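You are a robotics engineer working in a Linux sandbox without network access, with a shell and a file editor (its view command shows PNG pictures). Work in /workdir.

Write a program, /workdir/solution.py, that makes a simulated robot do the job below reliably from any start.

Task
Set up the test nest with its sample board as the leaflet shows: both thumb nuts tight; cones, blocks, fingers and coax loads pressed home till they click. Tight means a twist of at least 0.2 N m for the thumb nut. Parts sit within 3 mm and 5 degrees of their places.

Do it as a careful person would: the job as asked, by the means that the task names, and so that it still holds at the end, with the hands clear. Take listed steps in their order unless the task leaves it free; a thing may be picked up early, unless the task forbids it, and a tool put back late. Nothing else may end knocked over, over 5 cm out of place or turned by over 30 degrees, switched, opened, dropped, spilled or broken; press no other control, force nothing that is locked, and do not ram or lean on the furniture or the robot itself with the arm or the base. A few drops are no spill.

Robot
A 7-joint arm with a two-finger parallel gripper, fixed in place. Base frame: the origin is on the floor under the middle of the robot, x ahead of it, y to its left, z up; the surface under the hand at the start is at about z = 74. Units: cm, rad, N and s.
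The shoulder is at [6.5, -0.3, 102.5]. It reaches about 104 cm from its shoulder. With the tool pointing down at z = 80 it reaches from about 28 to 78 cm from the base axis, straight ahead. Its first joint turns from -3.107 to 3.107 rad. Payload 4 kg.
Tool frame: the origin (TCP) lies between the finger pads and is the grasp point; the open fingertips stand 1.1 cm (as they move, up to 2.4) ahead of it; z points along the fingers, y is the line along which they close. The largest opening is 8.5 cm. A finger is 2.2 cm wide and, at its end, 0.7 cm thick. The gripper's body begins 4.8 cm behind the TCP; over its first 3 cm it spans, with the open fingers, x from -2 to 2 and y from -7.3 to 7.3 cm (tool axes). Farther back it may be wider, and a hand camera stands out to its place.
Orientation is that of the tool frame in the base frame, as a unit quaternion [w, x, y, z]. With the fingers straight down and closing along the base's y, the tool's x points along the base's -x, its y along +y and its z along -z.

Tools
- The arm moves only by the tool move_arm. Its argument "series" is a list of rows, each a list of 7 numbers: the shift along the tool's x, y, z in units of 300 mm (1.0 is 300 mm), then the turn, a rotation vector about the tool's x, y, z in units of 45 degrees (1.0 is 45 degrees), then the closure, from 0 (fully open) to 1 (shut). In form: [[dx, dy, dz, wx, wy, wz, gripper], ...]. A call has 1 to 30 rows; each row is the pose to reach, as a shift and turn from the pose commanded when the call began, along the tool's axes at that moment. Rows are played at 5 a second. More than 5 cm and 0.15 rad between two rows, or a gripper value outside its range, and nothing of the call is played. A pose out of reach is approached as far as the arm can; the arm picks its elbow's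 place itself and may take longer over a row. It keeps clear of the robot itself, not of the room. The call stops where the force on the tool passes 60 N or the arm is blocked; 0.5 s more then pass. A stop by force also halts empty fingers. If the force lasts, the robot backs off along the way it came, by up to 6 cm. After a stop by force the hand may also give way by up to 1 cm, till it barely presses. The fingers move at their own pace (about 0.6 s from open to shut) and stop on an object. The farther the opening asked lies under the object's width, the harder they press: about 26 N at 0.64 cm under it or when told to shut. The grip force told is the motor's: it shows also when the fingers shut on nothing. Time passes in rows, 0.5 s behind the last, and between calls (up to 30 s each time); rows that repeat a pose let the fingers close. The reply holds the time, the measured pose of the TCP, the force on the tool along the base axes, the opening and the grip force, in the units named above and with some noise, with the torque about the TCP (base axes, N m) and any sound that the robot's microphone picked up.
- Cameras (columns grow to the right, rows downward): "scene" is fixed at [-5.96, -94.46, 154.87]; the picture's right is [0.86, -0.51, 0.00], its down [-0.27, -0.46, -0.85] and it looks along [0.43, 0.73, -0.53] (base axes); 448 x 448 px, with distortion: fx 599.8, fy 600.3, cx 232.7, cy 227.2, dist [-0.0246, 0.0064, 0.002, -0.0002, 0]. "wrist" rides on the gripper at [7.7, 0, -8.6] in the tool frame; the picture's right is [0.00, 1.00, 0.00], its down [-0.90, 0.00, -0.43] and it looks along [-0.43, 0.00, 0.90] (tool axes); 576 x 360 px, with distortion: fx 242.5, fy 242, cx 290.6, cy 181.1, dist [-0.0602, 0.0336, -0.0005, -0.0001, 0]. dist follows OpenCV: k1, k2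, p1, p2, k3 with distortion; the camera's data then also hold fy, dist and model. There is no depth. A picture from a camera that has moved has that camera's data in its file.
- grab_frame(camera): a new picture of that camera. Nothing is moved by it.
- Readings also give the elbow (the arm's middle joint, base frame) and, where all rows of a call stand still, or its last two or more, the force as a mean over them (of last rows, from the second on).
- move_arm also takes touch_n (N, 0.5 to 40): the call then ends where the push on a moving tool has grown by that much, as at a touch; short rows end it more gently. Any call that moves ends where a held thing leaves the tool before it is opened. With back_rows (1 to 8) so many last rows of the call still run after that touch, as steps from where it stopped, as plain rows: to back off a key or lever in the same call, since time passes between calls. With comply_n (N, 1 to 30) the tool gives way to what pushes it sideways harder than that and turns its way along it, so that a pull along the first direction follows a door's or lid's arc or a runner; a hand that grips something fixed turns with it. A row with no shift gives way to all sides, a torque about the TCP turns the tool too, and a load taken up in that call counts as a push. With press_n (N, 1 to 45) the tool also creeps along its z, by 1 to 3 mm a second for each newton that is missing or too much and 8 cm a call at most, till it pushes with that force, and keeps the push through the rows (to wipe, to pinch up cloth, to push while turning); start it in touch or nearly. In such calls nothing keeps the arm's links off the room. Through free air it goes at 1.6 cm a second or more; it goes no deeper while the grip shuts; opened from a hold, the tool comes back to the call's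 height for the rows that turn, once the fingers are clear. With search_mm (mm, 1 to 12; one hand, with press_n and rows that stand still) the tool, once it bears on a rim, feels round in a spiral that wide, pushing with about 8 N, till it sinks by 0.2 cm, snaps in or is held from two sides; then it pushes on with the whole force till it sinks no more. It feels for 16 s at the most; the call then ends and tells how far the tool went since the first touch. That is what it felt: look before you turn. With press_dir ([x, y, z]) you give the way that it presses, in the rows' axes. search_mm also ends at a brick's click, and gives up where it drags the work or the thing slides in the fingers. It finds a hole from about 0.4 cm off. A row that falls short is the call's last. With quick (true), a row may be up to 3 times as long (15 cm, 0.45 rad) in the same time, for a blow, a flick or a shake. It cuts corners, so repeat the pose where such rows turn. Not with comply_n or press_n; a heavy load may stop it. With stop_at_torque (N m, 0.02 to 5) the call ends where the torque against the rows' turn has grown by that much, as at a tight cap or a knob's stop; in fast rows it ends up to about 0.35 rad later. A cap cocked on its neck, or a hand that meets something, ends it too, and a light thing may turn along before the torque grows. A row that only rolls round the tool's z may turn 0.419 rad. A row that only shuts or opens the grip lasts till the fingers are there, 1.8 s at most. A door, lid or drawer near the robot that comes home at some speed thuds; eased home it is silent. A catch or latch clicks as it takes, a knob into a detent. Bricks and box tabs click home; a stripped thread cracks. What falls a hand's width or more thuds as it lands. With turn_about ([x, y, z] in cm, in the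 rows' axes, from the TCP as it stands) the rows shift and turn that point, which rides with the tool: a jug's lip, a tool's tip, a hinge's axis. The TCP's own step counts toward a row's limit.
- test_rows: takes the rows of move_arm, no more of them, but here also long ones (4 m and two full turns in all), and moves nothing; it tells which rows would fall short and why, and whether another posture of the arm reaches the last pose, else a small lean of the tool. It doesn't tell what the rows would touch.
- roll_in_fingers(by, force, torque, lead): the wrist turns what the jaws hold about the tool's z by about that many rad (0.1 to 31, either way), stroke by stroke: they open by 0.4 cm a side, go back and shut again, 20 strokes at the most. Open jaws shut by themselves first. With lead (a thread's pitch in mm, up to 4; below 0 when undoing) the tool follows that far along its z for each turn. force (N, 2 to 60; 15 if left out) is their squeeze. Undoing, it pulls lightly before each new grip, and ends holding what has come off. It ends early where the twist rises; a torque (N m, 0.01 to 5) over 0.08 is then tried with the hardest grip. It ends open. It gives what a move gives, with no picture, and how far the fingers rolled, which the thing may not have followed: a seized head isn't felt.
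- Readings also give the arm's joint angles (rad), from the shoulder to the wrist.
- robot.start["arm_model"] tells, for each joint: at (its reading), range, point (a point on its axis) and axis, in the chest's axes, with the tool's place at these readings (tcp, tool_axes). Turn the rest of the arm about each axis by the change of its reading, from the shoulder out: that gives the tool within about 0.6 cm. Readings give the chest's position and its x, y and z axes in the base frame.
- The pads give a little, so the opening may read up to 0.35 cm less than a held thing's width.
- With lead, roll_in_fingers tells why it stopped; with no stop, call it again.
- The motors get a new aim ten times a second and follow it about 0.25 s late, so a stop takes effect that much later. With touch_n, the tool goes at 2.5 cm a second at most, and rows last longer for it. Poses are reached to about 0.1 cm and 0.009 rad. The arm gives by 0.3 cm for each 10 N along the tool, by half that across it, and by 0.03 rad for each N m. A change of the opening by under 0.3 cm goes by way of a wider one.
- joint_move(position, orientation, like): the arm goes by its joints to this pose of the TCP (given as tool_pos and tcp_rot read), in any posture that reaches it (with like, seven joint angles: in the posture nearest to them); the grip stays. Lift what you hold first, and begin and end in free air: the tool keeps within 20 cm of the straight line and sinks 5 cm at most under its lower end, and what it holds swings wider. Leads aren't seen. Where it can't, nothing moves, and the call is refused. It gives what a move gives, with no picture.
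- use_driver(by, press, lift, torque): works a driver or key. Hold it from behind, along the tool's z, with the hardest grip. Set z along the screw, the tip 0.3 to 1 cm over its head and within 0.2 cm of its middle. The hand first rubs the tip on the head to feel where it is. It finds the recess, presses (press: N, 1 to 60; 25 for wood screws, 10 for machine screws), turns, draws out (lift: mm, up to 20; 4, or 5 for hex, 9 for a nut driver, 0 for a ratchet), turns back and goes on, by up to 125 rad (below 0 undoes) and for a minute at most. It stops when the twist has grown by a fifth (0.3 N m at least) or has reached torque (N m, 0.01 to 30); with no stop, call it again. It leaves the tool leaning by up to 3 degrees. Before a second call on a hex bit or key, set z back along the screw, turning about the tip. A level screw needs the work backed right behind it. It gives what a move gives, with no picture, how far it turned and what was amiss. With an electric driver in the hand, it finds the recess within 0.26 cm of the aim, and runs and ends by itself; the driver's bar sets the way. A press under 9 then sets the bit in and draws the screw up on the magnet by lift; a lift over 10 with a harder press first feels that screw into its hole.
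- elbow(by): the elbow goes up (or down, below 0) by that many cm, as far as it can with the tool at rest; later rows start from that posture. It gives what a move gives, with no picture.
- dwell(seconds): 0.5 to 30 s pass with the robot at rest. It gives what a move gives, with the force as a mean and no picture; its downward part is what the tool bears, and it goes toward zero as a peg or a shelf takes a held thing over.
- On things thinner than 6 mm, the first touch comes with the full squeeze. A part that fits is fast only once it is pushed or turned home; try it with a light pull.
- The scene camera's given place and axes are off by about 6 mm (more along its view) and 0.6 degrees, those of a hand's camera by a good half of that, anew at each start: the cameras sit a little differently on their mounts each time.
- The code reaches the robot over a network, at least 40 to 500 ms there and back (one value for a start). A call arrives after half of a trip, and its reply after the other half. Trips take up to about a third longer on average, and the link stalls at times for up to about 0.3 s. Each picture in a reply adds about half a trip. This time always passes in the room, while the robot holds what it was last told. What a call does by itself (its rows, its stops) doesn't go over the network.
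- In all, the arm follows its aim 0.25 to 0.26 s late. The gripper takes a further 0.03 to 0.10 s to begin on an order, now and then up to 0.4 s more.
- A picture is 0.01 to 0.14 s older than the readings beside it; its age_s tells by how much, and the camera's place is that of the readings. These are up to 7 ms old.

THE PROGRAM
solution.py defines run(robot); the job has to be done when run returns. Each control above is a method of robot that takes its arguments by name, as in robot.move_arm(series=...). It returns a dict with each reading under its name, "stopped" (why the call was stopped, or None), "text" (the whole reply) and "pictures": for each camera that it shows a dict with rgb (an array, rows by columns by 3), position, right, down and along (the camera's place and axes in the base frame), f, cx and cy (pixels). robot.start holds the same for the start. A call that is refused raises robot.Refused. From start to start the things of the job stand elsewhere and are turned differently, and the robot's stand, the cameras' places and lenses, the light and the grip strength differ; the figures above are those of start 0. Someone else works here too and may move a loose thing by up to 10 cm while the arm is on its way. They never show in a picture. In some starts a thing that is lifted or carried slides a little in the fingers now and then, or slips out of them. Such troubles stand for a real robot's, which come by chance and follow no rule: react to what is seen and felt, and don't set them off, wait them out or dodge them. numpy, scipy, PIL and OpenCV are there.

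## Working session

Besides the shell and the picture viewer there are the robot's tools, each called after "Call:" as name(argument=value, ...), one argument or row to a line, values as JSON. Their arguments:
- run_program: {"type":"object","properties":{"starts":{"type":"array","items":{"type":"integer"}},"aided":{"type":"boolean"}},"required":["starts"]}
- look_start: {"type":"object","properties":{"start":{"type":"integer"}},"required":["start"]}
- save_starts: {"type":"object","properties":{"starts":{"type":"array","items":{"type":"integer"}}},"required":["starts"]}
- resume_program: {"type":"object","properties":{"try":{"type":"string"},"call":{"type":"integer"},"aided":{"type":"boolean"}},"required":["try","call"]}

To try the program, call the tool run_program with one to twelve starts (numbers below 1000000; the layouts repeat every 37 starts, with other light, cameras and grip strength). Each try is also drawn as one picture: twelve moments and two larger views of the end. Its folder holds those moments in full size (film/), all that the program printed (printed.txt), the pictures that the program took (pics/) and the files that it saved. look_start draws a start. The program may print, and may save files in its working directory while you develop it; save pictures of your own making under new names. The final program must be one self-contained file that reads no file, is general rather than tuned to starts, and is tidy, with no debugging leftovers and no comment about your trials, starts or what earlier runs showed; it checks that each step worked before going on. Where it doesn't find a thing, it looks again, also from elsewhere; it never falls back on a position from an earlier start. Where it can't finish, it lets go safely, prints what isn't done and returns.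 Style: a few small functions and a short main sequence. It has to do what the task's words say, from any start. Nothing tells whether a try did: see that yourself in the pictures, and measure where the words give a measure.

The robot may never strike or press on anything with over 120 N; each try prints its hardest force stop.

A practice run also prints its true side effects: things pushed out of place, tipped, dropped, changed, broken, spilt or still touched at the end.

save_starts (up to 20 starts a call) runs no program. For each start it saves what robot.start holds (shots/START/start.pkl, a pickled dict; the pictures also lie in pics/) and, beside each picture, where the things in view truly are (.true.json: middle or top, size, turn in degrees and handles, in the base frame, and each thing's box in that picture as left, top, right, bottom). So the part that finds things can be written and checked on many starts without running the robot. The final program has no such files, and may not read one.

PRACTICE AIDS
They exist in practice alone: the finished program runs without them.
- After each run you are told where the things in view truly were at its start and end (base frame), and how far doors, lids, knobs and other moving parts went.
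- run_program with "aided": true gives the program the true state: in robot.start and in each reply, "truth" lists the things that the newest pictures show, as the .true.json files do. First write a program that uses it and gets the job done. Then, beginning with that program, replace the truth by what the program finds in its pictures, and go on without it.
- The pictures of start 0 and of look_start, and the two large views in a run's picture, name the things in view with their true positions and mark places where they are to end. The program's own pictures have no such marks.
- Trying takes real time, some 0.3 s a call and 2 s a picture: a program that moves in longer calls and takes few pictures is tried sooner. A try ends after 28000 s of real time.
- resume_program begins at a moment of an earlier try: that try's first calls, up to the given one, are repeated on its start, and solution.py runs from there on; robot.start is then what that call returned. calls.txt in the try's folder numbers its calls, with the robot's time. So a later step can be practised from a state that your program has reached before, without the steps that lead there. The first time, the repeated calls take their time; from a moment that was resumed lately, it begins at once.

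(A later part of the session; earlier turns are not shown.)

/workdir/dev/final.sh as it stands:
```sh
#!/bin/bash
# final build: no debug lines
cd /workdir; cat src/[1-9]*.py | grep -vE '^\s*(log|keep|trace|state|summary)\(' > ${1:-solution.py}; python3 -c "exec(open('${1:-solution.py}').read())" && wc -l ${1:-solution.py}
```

```bash
cd /workdir && cp -r src dev/src_035 && dev/final.sh && (python3 -m pyflakes solution.py 2>&1 | head); awk 'length>120' solution.py | wc -l; sed -n 1,420p solution.py
```

```text
1739 solution.py
python3.13: No module named pyflakes
0
"""Sets up the test nest as its leaflet shows. Lengths are in cm, angles in rad, forces in N."""
import copy
import itertools
from dataclasses import dataclass, replace

import cv2
import numpy as np
from scipy.spatial import cKDTree
from scipy.spatial.transform import Rotation

cv2.setNumThreads(1)
X, Y, Z = np.eye(3)
HALF, FULL = np.pi, 2 * np.pi
BENCH = 74.0


# ---------------------------------------------------------------- poses (4 x 4 matrices)

def shift(*by):
    T = np.eye(4)
    T[:3, 3] = np.hstack(by)
    return T


def turn(rotvec, about=(0, 0, 0)):
    T = np.eye(4)
    T[:3, :3] = cv2.Rodrigues(np.asarray(rotvec, float))[0]
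    T[:3, 3] = about - T[:3, :3] @ about
    return T


def backed(T, by):
    return T @ shift(0, 0, -by)


def lifted(T, by):
    return shift(0, 0, by) @ T


def inv(T):
    return np.linalg.inv(T)


def carry(T, points):
    return np.asarray(points) @ T[:3, :3].T + T[:3, 3]


def rotvec(T):
    return Rotation.from_matrix(T[:3, :3]).as_rotvec()


def norm(v):
    return np.sqrt(np.einsum('...i,...i', v, v))


def unit(v):
    return v / np.maximum(norm(v), 1e-9)[..., None]


def heading(v):
    return np.arctan2(v[1], v[0])


def apart(A, B):
    """Distance and angle between two poses."""
    return norm(A[:3, 3] - B[:3, 3]), norm(rotvec(inv(A) @ B))


def is_upright(T):
    return T[2, 2] > 0.85


def between(A, B, share):
    T = A @ turn(share * rotvec(inv(A) @ B))
    T[:3, 3] = A[:3, 3] + share * (B[:3, 3] - A[:3, 3])
    return T


def spread(lo, hi, step):
    return np.linspace(lo, hi, max(2, int(np.ceil(abs(hi - lo) / step)) + 1))


def circle(x, y, z, r, step):
    """Points on a level circle, and their outward directions."""
    a = np.linspace(0, 2 * np.pi, max(14, int(2 * np.pi * r / step)), endpoint=False)
    out = np.column_stack([np.cos(a), np.sin(a), 0 * a])
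    return np.array([x, y, z]) + r * out, out


# ---------------------------------------------------------------- shapes

class Shape:
    """A body of boxes (x0, x1, y0, y1, z0, z1) and upright rods (x, y, z0, z1, r0, r1).

    Rings (x, y, z, r) are the rims of holes and screws that show from above.
    """

    def __init__(self, boxes=(), rods=(), rings=(), step=0.25):
        self.boxes = np.array(boxes, float).reshape(-1, 3, 2)
        self.rods = np.array(rods, float).reshape(-1, 6)
        self.rings, self.step = rings, step
        self.skin = self._skin(2 * step)
        self.middle = (self.skin.min(0) + self.skin.max(0)) / 2
        self.radius = norm(self.skin - self.middle).max()
        self.creases = [np.vstack(column) for column in zip(*self._creases())]

    def _skin(self, step):
        points = []
        for box in self.boxes:
            grid = np.stack(np.meshgrid(*[spread(*side, step) for side in box]), -1).reshape(-1, 3)
            points.append(grid[np.isclose(grid[:, :, None], box).any((1, 2))])
        for x, y, z0, z1, r0, r1 in self.rods:
            points += [circle(x, y, z, np.interp(z, (z0, z1), (r0, r1)), step)[0] for z in spread(z0, z1, step)]
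        return np.vstack(points)

    def _creases(self):
        """Yields edge points with their direction and the normals of the two faces that meet there."""
        for box, k, i, j in itertools.product(self.boxes, range(3), (0, 1), (0, 1)):
            a, b = (k + 1) % 3, (k + 2) % 3
            along = spread(*box[k], self.step)
            points = np.zeros((len(along) - 1, 3))
            points[:, k], points[:, a], points[:, b] = (along[1:] + along[:-1]) / 2, box[a, i], box[b, j]
            axes = np.eye(3)[:, None] + 0 * points
            yield points, axes[k], (2 * i - 1) * axes[a], (2 * j - 1) * axes[b]
        for x, y, z0, z1, r0, r1 in self.rods:
            for z, r, face, joined in ((z0, r0, -Z, (3, 5)), (z1, r1, Z, (2, 4))):
                if not any(np.allclose(rod[[0, 1, *joined]], (x, y, z, r)) for rod in self.rods):
                    points, out = circle(x, y, z, r, self.step)
                    yield points, np.cross(Z, out), out, face + 0 * out
        for ring in self.rings:
            points, out = circle(*ring, self.step / 2)
            yield points, np.cross(Z, out), Z + 0 * out, Z + 0 * out

    def edges(self, eye):
        """The points and directions of the edges that face an eye."""
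        points, along, first, second = self.creases
        seen = (((eye - points) * first).sum(1) > 0) | (((eye - points) * second).sum(1) > 0)
        points, along = [points[seen]], [along[seen]]
        for x, y, z0, z1, r0, r1 in self.rods:
            to_eye = eye - (x, y, z0)
            cosine = (r0 + (r1 - r0) * to_eye[2] / (z1 - z0)) / max(norm(to_eye[:2]), 1e-6)
            for side in (-1, 1) if abs(cosine) < 1 else ():
                angle = heading(to_eye) + side * np.arccos(cosine)
                out = np.array([np.cos(angle), np.sin(angle), 0])
                a, b = (x, y, z0) + r0 * out, (x, y, z1) + r1 * out
                share = spread(0, 1, self.step / (z1 - z0))
                points.append(a + (share[1:] + share[:-1])[:, None] / 2 * (b - a))
                along.append(unit(b - a) + 0 * points[-1])
        return np.vstack(points), np.vstack(along)

    def distance(self, points):
        """How far points lie from the body; below 0 inside it."""
        nearest = np.full(len(points), np.inf)
        for box in self.boxes:
            over = np.abs(points - box.mean(1)) - (box[:, 1] - box[:, 0]) / 2
            nearest = np.minimum(nearest, norm(np.maximum(over, 0)) + np.minimum(over.max(1), 0))
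        for x, y, z0, z1, r0, r1 in self.rods:
            side = np.hypot(points[:, 0] - x, points[:, 1] - y) - np.interp(points[:, 2], (z0, z1), (r0, r1))
            end = np.maximum(z0 - points[:, 2], points[:, 2] - z1)
            outside = np.hypot(np.maximum(side, 0), np.maximum(end, 0))
            nearest = np.minimum(nearest, outside + np.minimum(np.maximum(side, end), 0))
        return nearest

    def hides(self, points, eye):
        """Which points the body hides from an eye."""
        rays = eye - points
        rays = np.where(np.abs(rays) < 1e-9, 1e-9, rays)
        hidden = np.zeros(len(points), bool)
        start = 0.06 / norm(rays)
        for box in self.boxes:
            a, b = (box[:, 0] + 0.01 - points) / rays, (box[:, 1] - 0.01 - points) / rays
            hidden |= np.maximum(np.minimum(a, b).max(1), start) < np.minimum(np.maximum(a, b).min(1), 1)
        for x, y, z0, z1, r0, r1 in self.rods:
            a, b = (z0 + 0.01 - points[:, 2]) / rays[:, 2], (z1 - 0.01 - points[:, 2]) / rays[:, 2]
            lo, hi = np.maximum(np.minimum(a, b), start), np.minimum(np.maximum(a, b), 1)
            closest = np.clip((((x, y) - points[:, :2]) * rays[:, :2]).sum(1) / (rays[:, :2] ** 2).sum(1), lo, hi)
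            at = points + closest[:, None] * rays
            hidden |= (lo < hi) & (norm(at[:, :2] - (x, y)) < np.interp(at[:, 2], (z0, z1), (r0, r1)) - 0.03)
        return hidden


def box(half_x, half_y, z0, z1, x=0.0, y=0.0):
    return x - half_x, x + half_x, y - half_y, y + half_y, z0, z1


def rod(r, z0, z1, x=0.0, y=0.0, to=None):
    return x, y, z0, z1, r, r if to is None else to


def corners(x, y):
    return [(-x, y), (x, y), (-x, -y), (x, -y)]


# ---------------------------------------------------------------- the things of the job

DECK, BOARD_SEAT, PLATE_SEAT, PLATE_TOP, POST_TOP = 3.4, 6.1, 8.4, 9.2, 10.7
CONE_HOLES, FINGER_HOLES = corners(6.4, 2.0), corners(4.4, 1.3)
POSTS, JACKS = [(-10.5, 0), (10.5, 0)], [(-3.0, -5.0), (3.0, -5.0)]
POCKETS = {'yellow': -3.75, 'red': -1.25, 'blue': 1.25, 'green': 3.75}
THREAD_PITCH_MM, NUT_TORQUE = 1.25, 0.35
CONE_STANDS = [(x, -2.5) for x in (-7.5, -2.5, 2.5, 7.5)]

BASE = Shape([box(13, 6.5, 0, DECK), box(4.95, 1.7, DECK, DECK + 0.6)],
             [part for at in POSTS for part in (rod(0.5, DECK, 9.1, *at), rod(0.4, 9.1, POST_TOP, *at))]
             + [part for at in JACKS for part in (rod(0.5, DECK, 3.65, *at), rod(0.25, 3.65, 4.6, *at))],
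             [(*at, DECK, 0.3) for at in CONE_HOLES] + [(*at, DECK, 0.36) for at in corners(11.53, 5.02)], 0.3)
HOLDER = Shape([box(9.7, 4.5, 0.3, 3.4), box(11.5, 4.5, 0, 0.3)],
               rings=[(x, -y, 3.4, 0.3) for x, y in CONE_STANDS], step=0.3)
TRAY = Shape([box(7.5, 9.5, 0, 0.3), box(0.4, 8.5, 0.3, 1.6, -5), box(0.4, 8.5, 0.3, 1.6, 5)],
             rings=[(*at, 0.3, 0.3) for at in corners(6.93, 8.93)], step=0.3)
LEAFLET = Shape([(-21.2, 21.2, 0, 0.3, 0, 30.4)], step=0.5)
LEAFLET_LEAN = turn(np.radians(-30) * X)
CONE = Shape(rods=[rod(0.28, -1, 0), rod(0.7, 0, 2.7), rod(0.27, 2.7, 3.1), rod(0.27, 3.1, 3.8, to=0.09)], step=0.15)
BLOCK = Shape([box(0.9, 1.4, 0, 2.12)], step=0.15)
BLOCK_PINS = np.array([(*at, 2.25) for at in corners(0.4, 0.3) + corners(0.4, 0.9)])
BOARD = Shape([box(7.5, 2.9, 0, 0.16), box(1.6, 1.6, 0.16, 0.72, -1.4), box(0.9, 0.6, 0.16, 1.13, 2.1, -1.9),
               box(0.8, 0.8, 0.16, 0.3, 2.0, 0.9)], rings=[(*at, 0.16, 0.33) for at in CONE_HOLES])
SLEEVE = Shape(rods=[rod(1.09, 0, 5)], rings=[(0, 0, 5, 0.54)], step=0.15)
PLATE = Shape([box(12.23, 2.51, 0, 0.8)],
              rings=[(*at, 0.8, 0.29) for at in FINGER_HOLES] + [(*at, 0.8, 0.52) for at in POSTS])
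NUT = Shape(rods=[rod(0.8, 0, 0.55), rod(1.38, 0.55, 1.5)], rings=[(0, 0, 1.5, 0.43)], step=0.15)
FINGER = Shape(rods=[rod(0.11, -2.9, -1.9, to=0.29), rod(0.29, -1.9, 0), rod(0.69, 0, 1.37)], step=0.15)
LOAD = Shape(rods=[rod(0.72, 0, 1.05), rod(0.6, 1.05, 2.03), rod(0.62, 2.03, 2.33)], step=0.15)
TOPS = {CONE: (0, 0, 3.8), BLOCK: (0, 0, 2.6), BOARD: (-1.4, 0, 0.72), PLATE: (0, 0, 0.8), NUT: (0, 0, 1.5),
        FINGER: (0, 0, 1.37), LOAD: (0, 0, 2.33)}
CLICKING = CONE, BLOCK, FINGER, LOAD


# ---------------------------------------------------------------- pictures and edge fitting

# Bounds of log(red / green), log(blue / green) and brightness, with the light set by the bench's green.
PAINTS = {'any': (-9, 9, -9, 9, -1, 999), 'bench': (-0.48, -0.22, -0.25, -0.06, 70, 999),
          'red': (0.45, 9, -0.5, 0.3, 40, 999), 'blue': (-1.5, 0.0, 0.2, 9, 40, 999),
          'green': (-9, -0.56, -1.5, -0.33, 50, 999), 'yellow': (-0.15, 0.35, -9, -0.8, 60, 999),
          'amber': (-0.08, 0.45, -0.85, -0.24, 80, 999), 'brass': (-0.1, 0.4, -1.1, -0.08, 90, 999),
          'black': (-0.5, 0.2, -0.3, 0.2, -1, 75), 'white': (-0.12, 0.12, -0.2, 0.08, 150, 999),
          'olive': (-0.06, 0.16, -0.26, -0.075, 50, 190), 'grey': (-0.12, 0.08, -0.075, 0.1, 35, 175),
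          'resist': (-0.9, -0.1, -0.6, -0.2, 45, 190)}


def paint_bits(rgb):
    """One bit for each paint that a pixel may have."""
    rgb = cv2.GaussianBlur(rgb.astype(np.float32), (3, 3), 0.6)
    r, g, b = np.moveaxis(rgb, 2, 0)
    bench = rgb[(r > 0.58 * g) & (r < 0.85 * g) & (b > 0.74 * g) & (b < 0.98 * g) & (g > 60)][::7]
    rgb *= (126, 180, 153) / np.median(bench, 0) if len(bench) > 300 else 1
    logs = np.log(rgb + 10)
    traits = np.dstack([logs[..., 0] - logs[..., 1], logs[..., 2] - logs[..., 1], rgb.max(2)])
    return sum((cv2.inRange(traits, bounds[::2], bounds[1::2]) > 0).astype(np.uint16) << k
               for k, bounds in enumerate(PAINTS.values()))


def has_paint(bits, paint):
    return bits >> list(PAINTS).index(paint) & 1


def camera_pose(picture):
    T = shift(picture['position'])
    T[:3, :3] = Rotation.from_matrix(np.column_stack([picture[k] for k in ('right', 'down', 'along')])).as_matrix()
    return T


class View:
    """A picture, and the pose of its camera: the tool's pose and the camera's mount on it."""

    def __init__(self, picture, tool, mount=np.eye(4)):
        self.rgb, self.tool, self.pose = picture['rgb'], tool, tool @ mount
        self.lens = np.array([[picture['f'], 0, picture['cx']],
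                              [0, picture.get('fy', picture['f']), picture['cy']], [0, 0, 1]])
        self.dist = np.array(picture.get('dist', np.zeros(5)), float)
        self.clear = np.pad(np.ones(np.subtract(self.rgb.shape[:2], 6), np.uint8), 3)
        self.tones = np.sqrt(self.rgb.astype(np.float32) + 10) * 24  # shows steps in the dark as well as in the light
        self.paints = paint_bits(self.rgb)

    def without(self, bodies, margin=1):
        """The same view with some bodies, each given by its points, blanked out."""
        view = copy.copy(self)
        view.clear = self.clear.copy()
        for points in bodies:
            points = points[(points - self.eye) @ self.pose[:3, 2] > 1]
            if len(points):
                hull = cv2.convexHull(self.project(points).round().astype(np.int32))
                cv2.polylines(cv2.fillConvexPoly(view.clear, hull, 0), [hull], True, 0, margin)
        return view

    @property
    def eye(self):
        return self.pose[:3, 3]

    def project(self, points):
        local = (np.asarray(points) - self.eye) @ self.pose[:3, :3]
        x, y = np.clip(local[..., :2] / np.maximum(local[..., 2:], 1e-3), -3, 3).T
        k1, k2, p1, p2, k3 = self.dist
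        r2 = np.minimum(x * x + y * y, 3)
        gain = 1 + r2 * (k1 + r2 * (k2 + r2 * k3))
        bent = np.array([x * gain + 2 * p1 * x * y + p2 * (r2 + 2 * x * x),
                         y * gain + 2 * p2 * x * y + p1 * (r2 + 2 * y * y)]).T
        return bent * self.lens.diagonal()[:2] + self.lens[:2, 2]

    def rays(self, pixels):
        flat = cv2.undistortPoints(np.asarray(pixels, float).reshape(-1, 1, 2), self.lens, self.dist)[:, 0]
        return unit(np.column_stack([flat, np.ones(len(flat))])) @ self.pose[:3, :3].T

    def on_level(self, pixels, z):
        rays = self.rays(pixels)
        return self.eye + rays * (z - self.eye[2]) / np.minimum(rays[:, 2:], -1e-3)

    def at(self, image, points):
        """An image's values where the points show; 0 beyond its border."""
        u, v = np.clip(self.project(points).round(), 0, np.subtract(image.shape[1::-1], 1)).astype(int).T
        return image[v, u]

    def shows(self, points, screens=()):
        """Which points are in the picture and hidden by none of the screens (shapes with their poses)."""
        seen = self.at(self.clear, points) > 0
        for shape, T in screens:
            rays = unit(points[seen] - self.eye)
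            middle = carry(T, shape.middle) - self.eye
            if seen.any() and norm(np.cross(rays, middle)).min() < shape.radius:
                seen[seen] = ~shape.hides(carry(inv(T), points[seen]), carry(inv(T), self.eye))
        return seen

    def sample(self, image, pixels):
        pixels = pixels.astype(np.float32)
        return cv2.remap(image, pixels[..., 0], pixels[..., 1], cv2.INTER_LINEAR, borderMode=cv2.BORDER_REPLICATE)


def visible_edges(view, shape, T, screens=()):
    points, along = shape.edges(carry(inv(T), view.eye))
    seen = view.shows(carry(T, points), [(shape, T), *screens])
    return points[seen], along[seen]


def edge_offsets(view, points, along, reach):
    """For each edge point: the offset (px) to the picture's nearest edge, its strength, and px per cm."""
    pixels = view.project(points)
    tangent = unit(view.project(points + 0.01 * along) - pixels)
    normal = tangent[:, ::-1] * (1, -1)
    steps = np.arange(-reach - 1.5, reach + 1.6, 0.5)
    line = pixels[:, None] + steps[:, None] * normal[:, None]
    profile = sum(view.sample(view.tones, line + k * tangent[:, None]) for k in (-0.8, 0, 0.8)) / 3
    slope, steps = norm(profile[:, 4:] - profile[:, :-4]), steps[3:-3]
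    before, here, after = slope[:, :-2], slope[:, 1:-1], slope[:, 2:]
    merit = np.where((here >= before) & (here > after), np.sqrt(here) * np.exp(-0.7 * (steps / reach) ** 2), 0)
    best = np.arange(len(points)), merit.argmax(1)
    bend = np.minimum(before[best] - 2 * here[best] + after[best], -1e-6)
    offset = steps[best[1]] + 0.5 * np.clip((before[best] - after[best]) / (2 * bend), -0.5, 0.5)
    strength = np.where(merit[best] > 0, np.clip((here[best] - 5) / 20, 0, 1), 0)
    gain = np.column_stack([((view.project(points + 0.01 * axis) - pixels) * normal).sum(1) for axis in np.eye(3)])
    return offset, strength, gain / 0.01


def edge_rows(view, edges, T, reach, centre):
    """Offsets, weights and their derivatives for a shift and a turn about a centre, in the base frame."""
    points = carry(T, edges[0])
    offset, strength, gain = edge_offsets(view, points, edges[1] @ T[:3, :3].T, reach)
    return offset, strength, np.hstack([gain, np.cross(points - centre, gain)])


def robust_step(offset, strength, rows, reach, stiffness, drift):
    """The least-squares step that meets most edges, held back by a prior."""
    step = np.zeros(rows.shape[1])
    for scale in (0.6 * reach, 0.35 * reach, 0.25 * reach, 0.2 * reach):
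        weight = strength / (1 + ((offset - rows @ step) / max(scale, 0.35)) ** 2) ** 2
        step = np.linalg.solve((rows.T * weight) @ rows + np.diag(stiffness),
                               rows.T @ (weight * offset) - stiffness * drift)
    return step


def fit(shape, T, views, slack, screens=(), reaches=(6, 4, 2.5, 1.5), axes=np.eye(3)):
    """Lays a shape's edges on those in the pictures; returns its pose and the share of edges that were met.

    slack tells how far the pose may be off: shifts and turns along the given axes.
    """
    stiffness, drift = 1 / np.maximum(slack, 1e-5) ** 2, np.zeros(6)
    basis = np.kron(np.eye(2), axes)
    for reach in (*reaches, None):
        centre = carry(T, shape.middle)
        seen = [(view, visible_edges(view, shape, T, screens)) for view in views]
        rows = [edge_rows(view, edges, T, reach or 1.5, centre) for view, edges in seen if len(edges[0]) > 5]
        if not rows:
            return T, 0.0
        offset, strength, rows = (np.concatenate(column) for column in zip(*rows))
        if reach is None:
            return T, float(np.mean(strength * np.exp(-(offset / 0.8) ** 2)))
        step = robust_step(offset, strength, rows @ basis, reach, stiffness, drift)
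        drift += step
        step = basis @ step
        T = shift(step[:3]) @ turn(step[3:], centre) @ T


def calibrate(thing, views, mount, reaches=(16, 12, 12, 9, 9, 6, 6, 4, 2.5, 1.5, 1.5)):
    """Finds how the hand camera sits on its mount, from a level thing seen in many views."""
    stiffness = 1 / np.repeat([0.5, 0.02, 1], 3) ** 2
    for reach in reaches:
        stack = []
        for view in views:
            edges = visible_edges(view, thing.shape, thing.pose)
            if len(edges[0]) > 30:
                offset, strength, own = edge_rows(view, edges, thing.pose, reach, thing.at)
                about_eye = own[:, 3:] + np.cross(thing.at - view.eye, own[:, :3])
                axes = -view.pose[:3, :3]
                stack.append((offset, strength, np.hstack([own[:, :3] @ axes, about_eye @ axes, own[:, [0, 1, 5]]])))
        offset, strength, rows = (np.concatenate(column) for column in zip(*stack))
        step = robust_step(offset, strength, rows, reach, stiffness, 0 * stiffness)
        mount = mount @ shift(step[:3]) @ turn(step[3:6])
        thing.pose = shift(step[6:8], 0) @ turn(step[8] * Z, thing.at) @ thing.pose
        for view in views:
            view.pose = view.tool @ mount
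    return mount


# ---------------------------------------------------------------- the arm's reach and the hand's shape

SHOULDER = np.array([6.0, 0.0, 102.5])
UPPER_ARM, FOREARM, HAND_LENGTH = 42.1, 31.45, 30.95
JOINT_ROOM = np.array([[-2.6, 2.6], [-0.6, 1.9], [-1, 1], [0.22, 2.47], [-1.9, 1.9], [0.13, 1.92], [-2.75, 2.75]])
DOWN = turn(np.pi * X)
FULL_OPENING = 8.54
```

```bash
cd /workdir && sed -n 421,860p solution.py
```

```text
def joints_for(T, spare=0.0):
    """The joint angles that reach a pose with the elbow up, or None; spare is how far they may leave their room."""
    wrist = T[:3, 3] - HAND_LENGTH * T[:3, 2] - SHOULDER
    span = norm(wrist)
    cosine = (span ** 2 - UPPER_ARM ** 2 - FOREARM ** 2) / (2 * UPPER_ARM * FOREARM)
    if abs(cosine) > 1:
        return None
    swing, bend = heading(wrist), np.arccos(cosine)
    lean = np.arccos(wrist[2] / span) - np.arctan2(FOREARM * np.sin(bend), UPPER_ARM + FOREARM * cosine)
    M = (turn(swing * Z) @ turn((lean + bend) * Y)).T[:3, :3] @ T[:3, :3]
    twist, flex, roll = heading(M[:, 2]), np.arccos(np.clip(M[2, 2], -1, 1)), np.arctan2(-M[2, 1], M[2, 0])
    q = np.array([swing, lean, 0, bend, -twist, flex, -roll])
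    return q if ((q > JOINT_ROOM[:, 0] - spare) & (q < JOINT_ROOM[:, 1] + spare)).all() else None


def pose_for(q):
    return (shift(SHOULDER) @ turn(q[0] * Z) @ turn(q[1] * Y) @ shift(UPPER_ARM * Z) @ turn(q[3] * Y)
            @ shift(FOREARM * Z) @ turn(-q[4] * Z) @ turn(q[5] * Y) @ turn((np.pi - q[6]) * Z) @ shift(HAND_LENGTH * Z))


def fingertip(opening):
    """How far the fingertips stand ahead of the TCP."""
    return np.interp(opening, (0, 1.3, 2.1, 3.4, 4.5, 5.55, 6.8, 7.7, 8.54),
                     (2.39, 2.45, 2.43, 2.33, 2.18, 1.99, 1.68, 1.41, 1.1))


def hand_boxes(opening, margin=0.0):
    """The hand as boxes in the tool frame; the margin is added to all but the fingers."""
    half, tip = opening / 2, fingertip(opening)
    finger = np.array([(-1.1, 1.1, half, half + 0.75, tip - 3.8, tip),
                       (-0.8, 0.8, half + 0.7, half + 1.35, tip - 4.2, tip - 0.6),
                       (-1.45, 1.45, half - 0.1, half + 1.7, tip - 5.3, tip - 3.7),
                       (-1.45, 1.45, half, half + 3.3, tip - 6.5, tip - 4.4)])
    body = np.array([(-2, 2, -max(half + 4, 5.5), max(half + 4, 5.5), -7.0, tip - 5.8),
                     (-2, 2, -7.4, 7.4, -10, -6.5), (-3.9, 3.9, -3.9, 3.9, -21, -10.2),
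                     (-5.5, -3, -2.5, 2.5, -12.4, -8.6), (3, 7.9, -4.7, 4.7, -17.2, -14.1),
                     (6.4, 9.9, -1.4, 1.4, -12, -8.6), (3, 7, -1, 1, -13.3, -10.6), (-5, 5, -5, 5, -36, -21)])
    body += margin * np.tile([-1, 1], 3)
    return np.vstack([finger, finger[:, [0, 1, 3, 2, 4, 5]] * (1, 1, -1, -1, 1, 1), body]).reshape(-1, 3, 2)


# ---------------------------------------------------------------- finding things

@dataclass(eq=False)
class Kind:
    """A sort of thing. It looks the same after a turn by its period about its z (0: after any turn).

    A patch is a paint, its weight, the weight against it on the rim round the patch, and the patch's shape.
    A rest is a pose in which the thing is laid out, and the level over the bench that bears it.
    """
    name: str
    count: int
    shape: Shape
    patches: list
    rests: list
    period: float = 0.0

    @property
    def small(self):
        return self.shape.radius < 3


@dataclass(eq=False)
class Thing:
    kind: Kind
    pose: np.ndarray
    score: float = 0.0
    askew: bool = False
    done: bool = False

    @property
    def shape(self):
        return self.kind.shape

    @property
    def at(self):
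        return carry(self.pose, self.shape.middle)

    @property
    def skin(self):
        return carry(self.pose, self.shape.skin)

    def distance(self, points):
        return self.shape.distance(carry(inv(self.pose), points))


def slab(*boxes):
    return Shape(boxes)


def resting(shape, attitude):
    return lifted(attitude, -carry(attitude, shape.skin)[:, 2].min())


UPRIGHT, SIDEWAYS, ON_SIDE, UPSIDE_DOWN = np.eye(4), turn(HALF / 2 * Z), turn(HALF / 2 * Y), turn(HALF * X)
ON_END = ON_SIDE @ SIDEWAYS
ON_BENCH, ON_RAILS, IN_HOLDER = (UPRIGHT, 0), (UPRIGHT, 1.6), (UPRIGHT, 3.4)
KINDS = {kind.name: kind for kind in [
    Kind('leaflet', 1, LEAFLET, [('white', 1, 0, slab(box(21, 0, 0.3, 0.9))),
                                 ('bench', 1, 0, slab(box(21, 0.7, -0.5, -0.5, y=-1.3))),
                                 ('bench', 1, 0, slab(*[box(0.6, 0, 0, 1.5, x) for x in (-23, 23)]))],
         [(LEAFLET_LEAN, 0)], FULL),
    Kind('base', 1, BASE, [('olive', 1, 0.8, slab(box(13, 6.5, DECK, DECK)))], [ON_BENCH], FULL),
    Kind('plate', 1, PLATE, [('amber', 1, 0.8, PLATE)], [ON_RAILS, ON_BENCH], HALF),
    Kind('holder', 1, HOLDER, [('grey', 1, 0.8, slab(box(10.8, 4.5, 2, 2)))], [ON_BENCH], HALF),
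    Kind('board', 1, BOARD, [('resist', 1, 0.8, slab(BOARD.boxes[0])), ('white', 0.6, 0.8, slab(*BOARD.boxes[1:3]))],
         [ON_BENCH, ON_RAILS], FULL),
    Kind('tray', 1, TRAY, [('grey', 1, 0.8, slab(box(7.5, 9.5, 0.3, 0.3)))], [ON_BENCH], HALF),
    *[Kind(paint + ' block', 1, BLOCK, [(paint, 1, 0.8, BLOCK)], [ON_BENCH], HALF) for paint in POCKETS],
    Kind('cone', 4, CONE, [('white', 1, 0.8, CONE)], [IN_HOLDER]),
    Kind('sleeve', 2, SLEEVE, [('black', 1, 0.8, SLEEVE)], [ON_BENCH]),
    Kind('nut', 2, NUT, [('brass', 1, 0.8, NUT)], [ON_BENCH]),
    Kind('finger', 4, FINGER, [('amber', 1, 0.8, FINGER)], [(resting(FINGER, ON_SIDE), 0), IN_HOLDER]),
    Kind('load', 2, LOAD, [('blue', 1, 0.8, Shape(rods=[rod(0.25, 2.05, 2.33), rod(0.55, 2.05, 2.33)]))], [ON_BENCH])]}
RESTING, ASKEW = np.array([1, 1, 0, 0, 0, 0.2]), np.array([1, 1, 1, 0.2, 0.2, 0.2])
IN_FINGERS = np.array([0.3, 0.05, 0.3, 0.01, 0.1, 0.01])
SEEN, SEEN_WELL, SEEN_CLEARLY = 0.4, 0.55, 0.65
WIDE_REACHES = (12, 9, 6, 4, 2.5, 1.5)
LOOK_ALIKES = {'yellow': [PLATE], 'amber': [PLATE], 'brass': [PLATE], 'black': [TRAY]}


class Chart:
    """A top view of the bench within an outline, put together from several pictures."""

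    def __init__(self, views, outline, cell):
        self.views, self.outline, self.cell, self.shares = views, outline, cell, {}
        lo, hi = outline.min(0) - 4, outline.max(0) + 4
        self.cells = np.stack(np.meshgrid(*map(np.arange, lo, hi, (cell, cell)), BENCH), -1)[:, :, 0]
        corners = ((outline - lo) / cell).round().astype(np.int32)
        inside = cv2.fillConvexPoly(np.zeros(self.cells.shape[:2], np.uint8), corners, 1)
        self.inside = cv2.dilate(inside, np.ones((7, 7)))

    def share(self, paint, height):
        """The share of the pictures that show a paint at a height over the bench."""
        height = round(height * 1.5) / 1.5
        if (paint, height) not in self.shares:
            painted, seen = np.zeros((2, *self.inside.shape), np.float32)
            for view in self.views:
                away = (self.cells[..., :2] - view.eye[:2]) / (view.eye[2] - BENCH)
                window = np.ix_(np.abs(away[:, 0, 1]) < 1.5, np.abs(away[0, :, 0]) < 1.5)
                weight = (1 + (away[window] ** 2).sum(2)) ** -2
                points = self.cells[window].reshape(-1, 3) + height * Z
                bits = view.at(view.paints * view.clear, points).reshape(weight.shape)
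                painted[window] += weight * has_paint(bits, paint)
                seen[window] += weight * has_paint(bits, 'any')
            self.shares[paint, height] = painted / np.maximum(seen, 0.02)
        return self.shares[paint, height]

    def response(self, kind, rest):
        """How well the paints at each cell suit a thing that rests there in a given way."""
        total = 0
        for paint, weight, against, shape in kind.patches:
            points = carry(rest, shape.skin)
            half = int(np.abs(points[:, :2]).max() / self.cell) + 5
            patch = np.zeros((2 * half + 1,) * 2, np.float32)
            patch[tuple((points[:, 1::-1] / self.cell).round().astype(int).T + half)] = 1
            patch = cv2.morphologyEx(patch, cv2.MORPH_CLOSE, np.ones((3, 3)))
            rim = cv2.dilate(patch, np.ones((5, 5))) - patch
            kernel = patch / patch.sum() - against * rim / rim.sum()
            total = total + weight * cv2.filter2D(self.share(paint, points[:, 2].mean()), -1, kernel)
        return self.inside * total / sum(patch[1] for patch in kind.patches)

    def guesses(self, kind, rest):
        """Poses that a thing resting in a given way may have, each with its merit."""
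        span = kind.period if abs(rest[2, 2]) > 0.5 else FULL
        rest = shift(*-carry(rest, kind.patches[0][3].middle)[:2], 0) @ rest
        best, best_yaw = np.zeros((2, *self.inside.shape), np.float32)
        for yaw in np.linspace(0, span, max(1, int(span * (3 + 0.5 * kind.shape.radius))), endpoint=False):
            response = self.response(kind, turn(yaw * Z) @ rest)
            best_yaw[response > best] = yaw
            best = np.maximum(best, response)
        peaks = (best == cv2.dilate(best, np.ones((7, 7)))) & (best > 0.15)
        return [(best[cell], shift(self.cells[cell]) @ turn(best_yaw[cell] * Z) @ rest)
                for cell in zip(*np.nonzero(peaks))]


def bench_outline(views):
    """The four corners of the bench."""
    chart = Chart(views, SHOULDER[:2] + 100 * np.array([[-1, -1], [1, -1], [1, 1], [-1, 1]]), 1.0)
    green = cv2.morphologyEx((chart.share('bench', 0) > 0.6).astype(np.uint8), cv2.MORPH_OPEN, np.ones((4, 4)))
    return cv2.boxPoints(cv2.minAreaRect(chart.cells[green > 0][:, :2].astype(np.float32)))


def within(outline, point):
    """How far a point lies within an outline; below 0 outside it."""
    return cv2.pointPolygonTest(outline, tuple(map(float, point[:2])), True)


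def screens_near(point, things, reach=12):
    return [(thing.shape, thing.pose) for thing in things if norm(thing.at - point) < thing.shape.radius + reach]


def tilted_poses(shape, T):
    """The pose, and the pose with each side in turn propped up."""
    points = carry(T, shape.skin)
    long = np.linalg.svd(points[:, :2] - points[:, :2].mean(0), full_matrices=False)[2][0]
    yield T
    for angle, rise in itertools.product(heading(long) + np.arange(4) * HALF / 2, (1.9, 3.8)):
        way = np.array([np.cos(angle), np.sin(angle), 0])
        tilt = turn(np.arcsin(min(rise / max(np.ptp(points @ way), 4), 0.85)) * np.cross(way, Z), points.mean(0))
        yield lifted(tilt @ T, max(0, BENCH - carry(tilt, points)[:, 2].min()))


def refit(kind, starts, views, slack, screens):
    """The best fit from some poses; where that is poor, edges are sought farther off."""
    best = max((Thing(kind, *fit(kind.shape, start, views, slack, screens)) for start in starts), key=merit)
    if best.score < SEEN_WELL:
        best = max(best, Thing(kind, *fit(kind.shape, best.pose, views, slack, screens, WIDE_REACHES)), key=merit)
    return best


def painted(thing, views, screens):
    """The share of a thing that shows with its paint, in the two pictures that show most of that."""
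    paint, _, _, patch = thing.kind.patches[0]
    points = core(patch, thing.pose)
    shares = [np.mean(has_paint(view.at(view.paints, points), paint) & view.shows(points, screens)) for view in views]
    return np.mean(sorted(shares)[-2:])


def pins_showing(T, views):
    """Above 0 where close pictures show a block's pins as its pose has them, below 0 where they show a bare face."""
    total = 0
    for view in views:
        pins = BLOCK_PINS[view.shows(carry(T, BLOCK_PINS), [(BLOCK, T)])]
        if len(pins) > 3 and norm(view.eye - T[:3, 3]) < 31:
            pixels = np.array([view.project(carry(T, pins + y * Y)) for y in (-0.3, 0, 0.3)])
            left, pin, right = view.sample(view.tones, pixels)
            total += min(np.median(norm(pin - (left + right) / 2)) - 7.5, 20)
    return total


def by_its_pins(T, views):
    """A block's pose, turned over if its pins show it to lie the other way up."""
    return max(T, T @ turn(HALF * Y, BLOCK.middle), key=lambda pose: pins_showing(pose, views))


def settle(kind, T, views, others, askew=False):
    """Fits a thing near a guessed pose, level or askew; its score counts its edges and its paint."""
    at = carry(T, kind.patches[0][3].middle)
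    screens = screens_near(at, others)
    views = sorted(views, key=lambda view: norm(view.eye - at) + 99 * (not view.shows(at[None])[0]))[:5]
    turns = 1 if not kind.period and abs(T[2, 2]) > 0.5 else 8 if kind.shape.radius < 2.1 else 2
    thing = refit(kind, [turn(FULL * k / turns * Z, at) @ T for k in range(turns)], views, RESTING, screens)
    if askew:
        thing = replace(refit(kind, tilted_poses(kind.shape, thing.pose), views, ASKEW, screens), askew=True)
        gaps = [thing.skin[:, 2].min() - BENCH] + [other.distance(thing.skin).min() for other in others]
        thing.score *= gaps[0] > -0.3 and -0.45 < min(gaps) < 0.6
    if kind.shape is BLOCK:
        thing.pose = by_its_pins(thing.pose, views)
    thing.score *= min(1, painted(thing, views, screens) / (0.5 if kind.small else 0.3))
    return thing


def merit(thing):
    return thing.score - 0.06 * thing.askew + 0.015 * thing.pose[2, 2]


def core(shape, T):
    """Points within a shape at a pose; the pin of one that stands is left out, as it may be sunk in a hole."""
    skin = shape.skin[shape.skin[:, 2] >= 0] if is_upright(T) else shape.skin
    return carry(T, 0.75 * skin[::2] + 0.25 * (skin.min(0) + skin.max(0)) / 2)


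def taken(kind, T, others):
    """Whether a pose lies within a thing that is known already."""
    points = core(kind.shape, T)
    return any(np.mean(other.distance(points) < 0.1) > 0.45 for other in others
               if norm(other.at - points[0]) < other.shape.radius + 2 * kind.shape.radius)


def floors(things):
    """The things whose level top could bear a part, each with the height of that top over the bench."""
    return [(thing, round(thing.pose[2, 3] + thing.shape.boxes[0, 2, 1] - BENCH, 1)) for thing in things
            if thing.shape in (BASE, HOLDER, TRAY, BOARD, PLATE) and not thing.askew]


def borne(point, level, things):
    """Whether there is a floor at a level under a point, or close beside it."""
    return level == 0 or any((np.abs(carry(inv(thing.pose), point)[:2]) < thing.shape.boxes[0, :2, 1] + 1).all()
                             for thing, height in floors(things) if height == level)


def attitudes(kind):
    """The ways in which a thing that has fallen may lie."""
    ways = [ON_SIDE, UPSIDE_DOWN] if kind.small else []
    ways = {BLOCK: [ON_SIDE, ON_END, UPSIDE_DOWN], SLEEVE: [ON_SIDE]}.get(kind.shape, ways)
    return [resting(kind.shape, way) for way in (UPRIGHT, *ways)]


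def guesses_for(kind, chart, others, fallen=False, askew=False):
    """Poses that a thing may have, the likeliest first: as laid out, fallen on a floor, or askew at any height."""
    levels = np.arange(0.3, 11, 4 / 3) if askew else {0, *(height for _, height in floors(others))}
    rests = [(rest, level, level < 2) for rest, level in kind.rests]
    rests += [(rest, level, askew) for rest in attitudes(kind) for level in levels if fallen]
    guesses = [(worth, T) for rest, level, anywhere in rests for worth, T in chart.guesses(kind, lifted(rest, level))
               if within(chart.outline, at := carry(T, kind.shape.middle)) > -3
               and (anywhere or borne(at, level, others))]
    return [T for _, T in sorted(guesses, key=lambda guess: -guess[0])[:300] if not taken(kind, T, others)]


def fits_for(kind, count, guesses, views, others, askew, spare):
    """Fits a thing at the likeliest places among some guesses, till so many are plain to see."""
    fits = []
    for _ in range(count + spare):
        sure = [thing for thing in fits if thing.score > SEEN_CLEARLY]
        guesses = [T for T in guesses if not taken(kind, T, sure)]
        if len(sure) == count or not guesses:
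            break
        places = np.array([carry(T, kind.shape.middle)[:2] for T in guesses])
        near = norm(places - places[0]) < 1.5
        rivals, guesses = (list(itertools.compress(guesses, which)) for which in (near, ~near))
        fits.append(max((settle(kind, T, views, others + sure, askew) for T in rivals[:6]), key=merit))
    return fits


def unexplained(view, kind, others):
    """A view without the known things that could be taken for a kind; what lies on the plate still shows."""
    view = view.without([other.skin for other in others if other.kind.small or other.shape is LEAFLET], 3)
    for other in others:
        if other.shape in LOOK_ALIKES.get(kind.patches[0][0], ()):
            if other.shape is PLATE:
                face = view.clear > view.without([other.skin]).clear
                plain = cv2.morphologyEx(view.tones, cv2.MORPH_GRADIENT, np.ones((5, 5))).max(2) < 22
                view.paints = np.where(face & plain, 1, view.paints)
            edges = carry(other.pose, visible_edges(view, other.shape, other.pose)[0])
            view = view.without(edges[:, None] + [-0.05 * Z, 0.05 * Z], 4)
    return view


def likeliest(kind, count, views, outline):
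    """The best fit, if any, from the first few guesses for a large thing that stands on the bench."""
    guesses = guesses_for(kind, Chart(views, outline, 0.6), [])[:count]
    return sorted((settle(kind, T, views, []) for T in guesses), key=merit)[-1:]


def search(kind, count, views, outline, others, fallen=False):
    """Looks within an outline for so many more things of a kind; gives all that may be one, the likeliest first."""
    views = [unexplained(view, kind, others) for view in views]
    chart = Chart(views, outline, 0.4 if kind.shape.radius < 9 else 0.6)
    fits, found = [], []
    for askew in (False, True) if fallen or kind.shape in (BOARD, FINGER) else (False,):
        if sum(thing.score > SEEN_CLEARLY for thing in fits) < count:
            guesses = guesses_for(kind, chart, others, fallen, askew)
            spare = 3 if askew else 14 if fallen and kind.small else 6
            fits += fits_for(kind, count, guesses, views, others, askew, spare)
    for thing in sorted(fits, key=merit, reverse=True):
        if thing.score > SEEN and not taken(kind, thing.pose, others + found):
            found.append(thing)
    return found


# ---------------------------------------------------------------- the arm

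GIVE = 0.03  # cm for each N along the tool


class Mishap(Exception):
    """A step did not go as planned."""


class Hopeless(Exception):
    """A step cannot be done."""


def steps_between(A, B, step=4.5):
    distance, angle = apart(A, B)
    count = int(max(1, np.ceil(distance / step), np.ceil(angle / 0.14)))
    return [between(A, B, k / count) for k in range(1, count + 1)]


class Arm:
    """Moves the tool by poses in the base frame, and keeps the latest readings.

    It counts the clicks of parts that snap home, and the pops of those that come loose again.
    """

    def __init__(self, robot):
        self.robot, self.closure, self.clicks, self.pops = robot, 0.0, 0, 0
        self.note(robot.start)
        self.aim = self.pose
        self.mount = self.told_mount = inv(self.pose) @ camera_pose(robot.start['pictures']['wrist'])

    def note(self, reply):
        w, *xyz = reply['tcp_rot']
        self.pose = shift(reply['tool_pos'])
        self.pose[:3, :3] = Rotation.from_quat([*xyz, w]).as_matrix()
        self.opening, self.force = reply['grip_width'], np.array(reply['wrist_force'])
        self.joints, self.text = np.array(reply['joint angles']), reply['text']
        self.stopped = reply['stopped'] or ('out of reach' if 'out of reach' in self.text else None)
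        heard = self.text.partition('heard:')[2].partition('\n')[0]
        self.clicks, self.pops = self.clicks + heard.count('snap'), self.pops + heard.count('pop')

    def play(self, poses, **options):
        """Runs through the poses; tells whether it got to the last."""
        for first in range(0, len(poses), 30):
            part = poses[first:first + 30]
            moves = [inv(self.aim) @ T for T in part]
            rows = [[*map(float, np.r_[D[:3, 3] / 30, rotvec(D) / (np.pi / 4)]), self.closure] for D in moves]
            self.note(self.robot.move_arm(series=rows, **options))
            self.aim = self.pose if self.stopped else part[-1]
            if self.stopped:
                return False
        return True

    def line(self, T, step=4.5, **options):
        return self.play(steps_between(self.aim, T, step), **options)

    def swing(self, T, like):
        """Goes to a pose by the joints, in the posture nearest to the given one, or else straight."""
        x, y, z, w = Rotation.from_matrix(T[:3, :3]).as_quat()
        try:
            self.note(self.robot.joint_move(position=T[:3, 3].tolist(), orientation=[w, x, y, z], like=like.tolist()))
        except self.robot.Refused:
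            return self.line(T)
        self.aim = self.pose if self.stopped else T
        return not self.stopped

    def home_in(self, T):
        """Goes to a nearby pose in free air, free of the drift that relative moves leave."""
        return self.swing(T, self.joints)

    def press(self, force, seconds, slide=(0, 0, 0), **options):
        """Creeps straight down, or up, till the tool pushes with a force; it may slide sideways meanwhile."""
        poses = [shift(share * np.array(slide)) @ self.aim for share in np.linspace(0, 1, round(5 * seconds))]
        if self.play(poses, press_n=force, press_dir=(-self.aim[2, :3]).tolist(), **options):
            self.aim = lifted(self.aim, self.pose[2, 3] - self.aim[2, 3] - GIVE * max(self.force[2], 0))

    def bear(self, force, way):
        """Creeps down, by about a given way at the most, till the tool meets something."""
        lowest = self.pose[2, 3] - way
        while True:
            before = self.pose[2, 3]
            self.press(force, np.clip(0.6 + before - lowest, 1.2, 4))
            if self.stopped or self.force[2] > 0.6 * force or not lowest < self.pose[2, 3] < before - 0.1:
                return

    def lift(self, by):
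        """Raises the tool unless something holds it down; tells whether it rose."""
        return self.line(lifted(self.aim, by), 0.5, touch_n=12)
```

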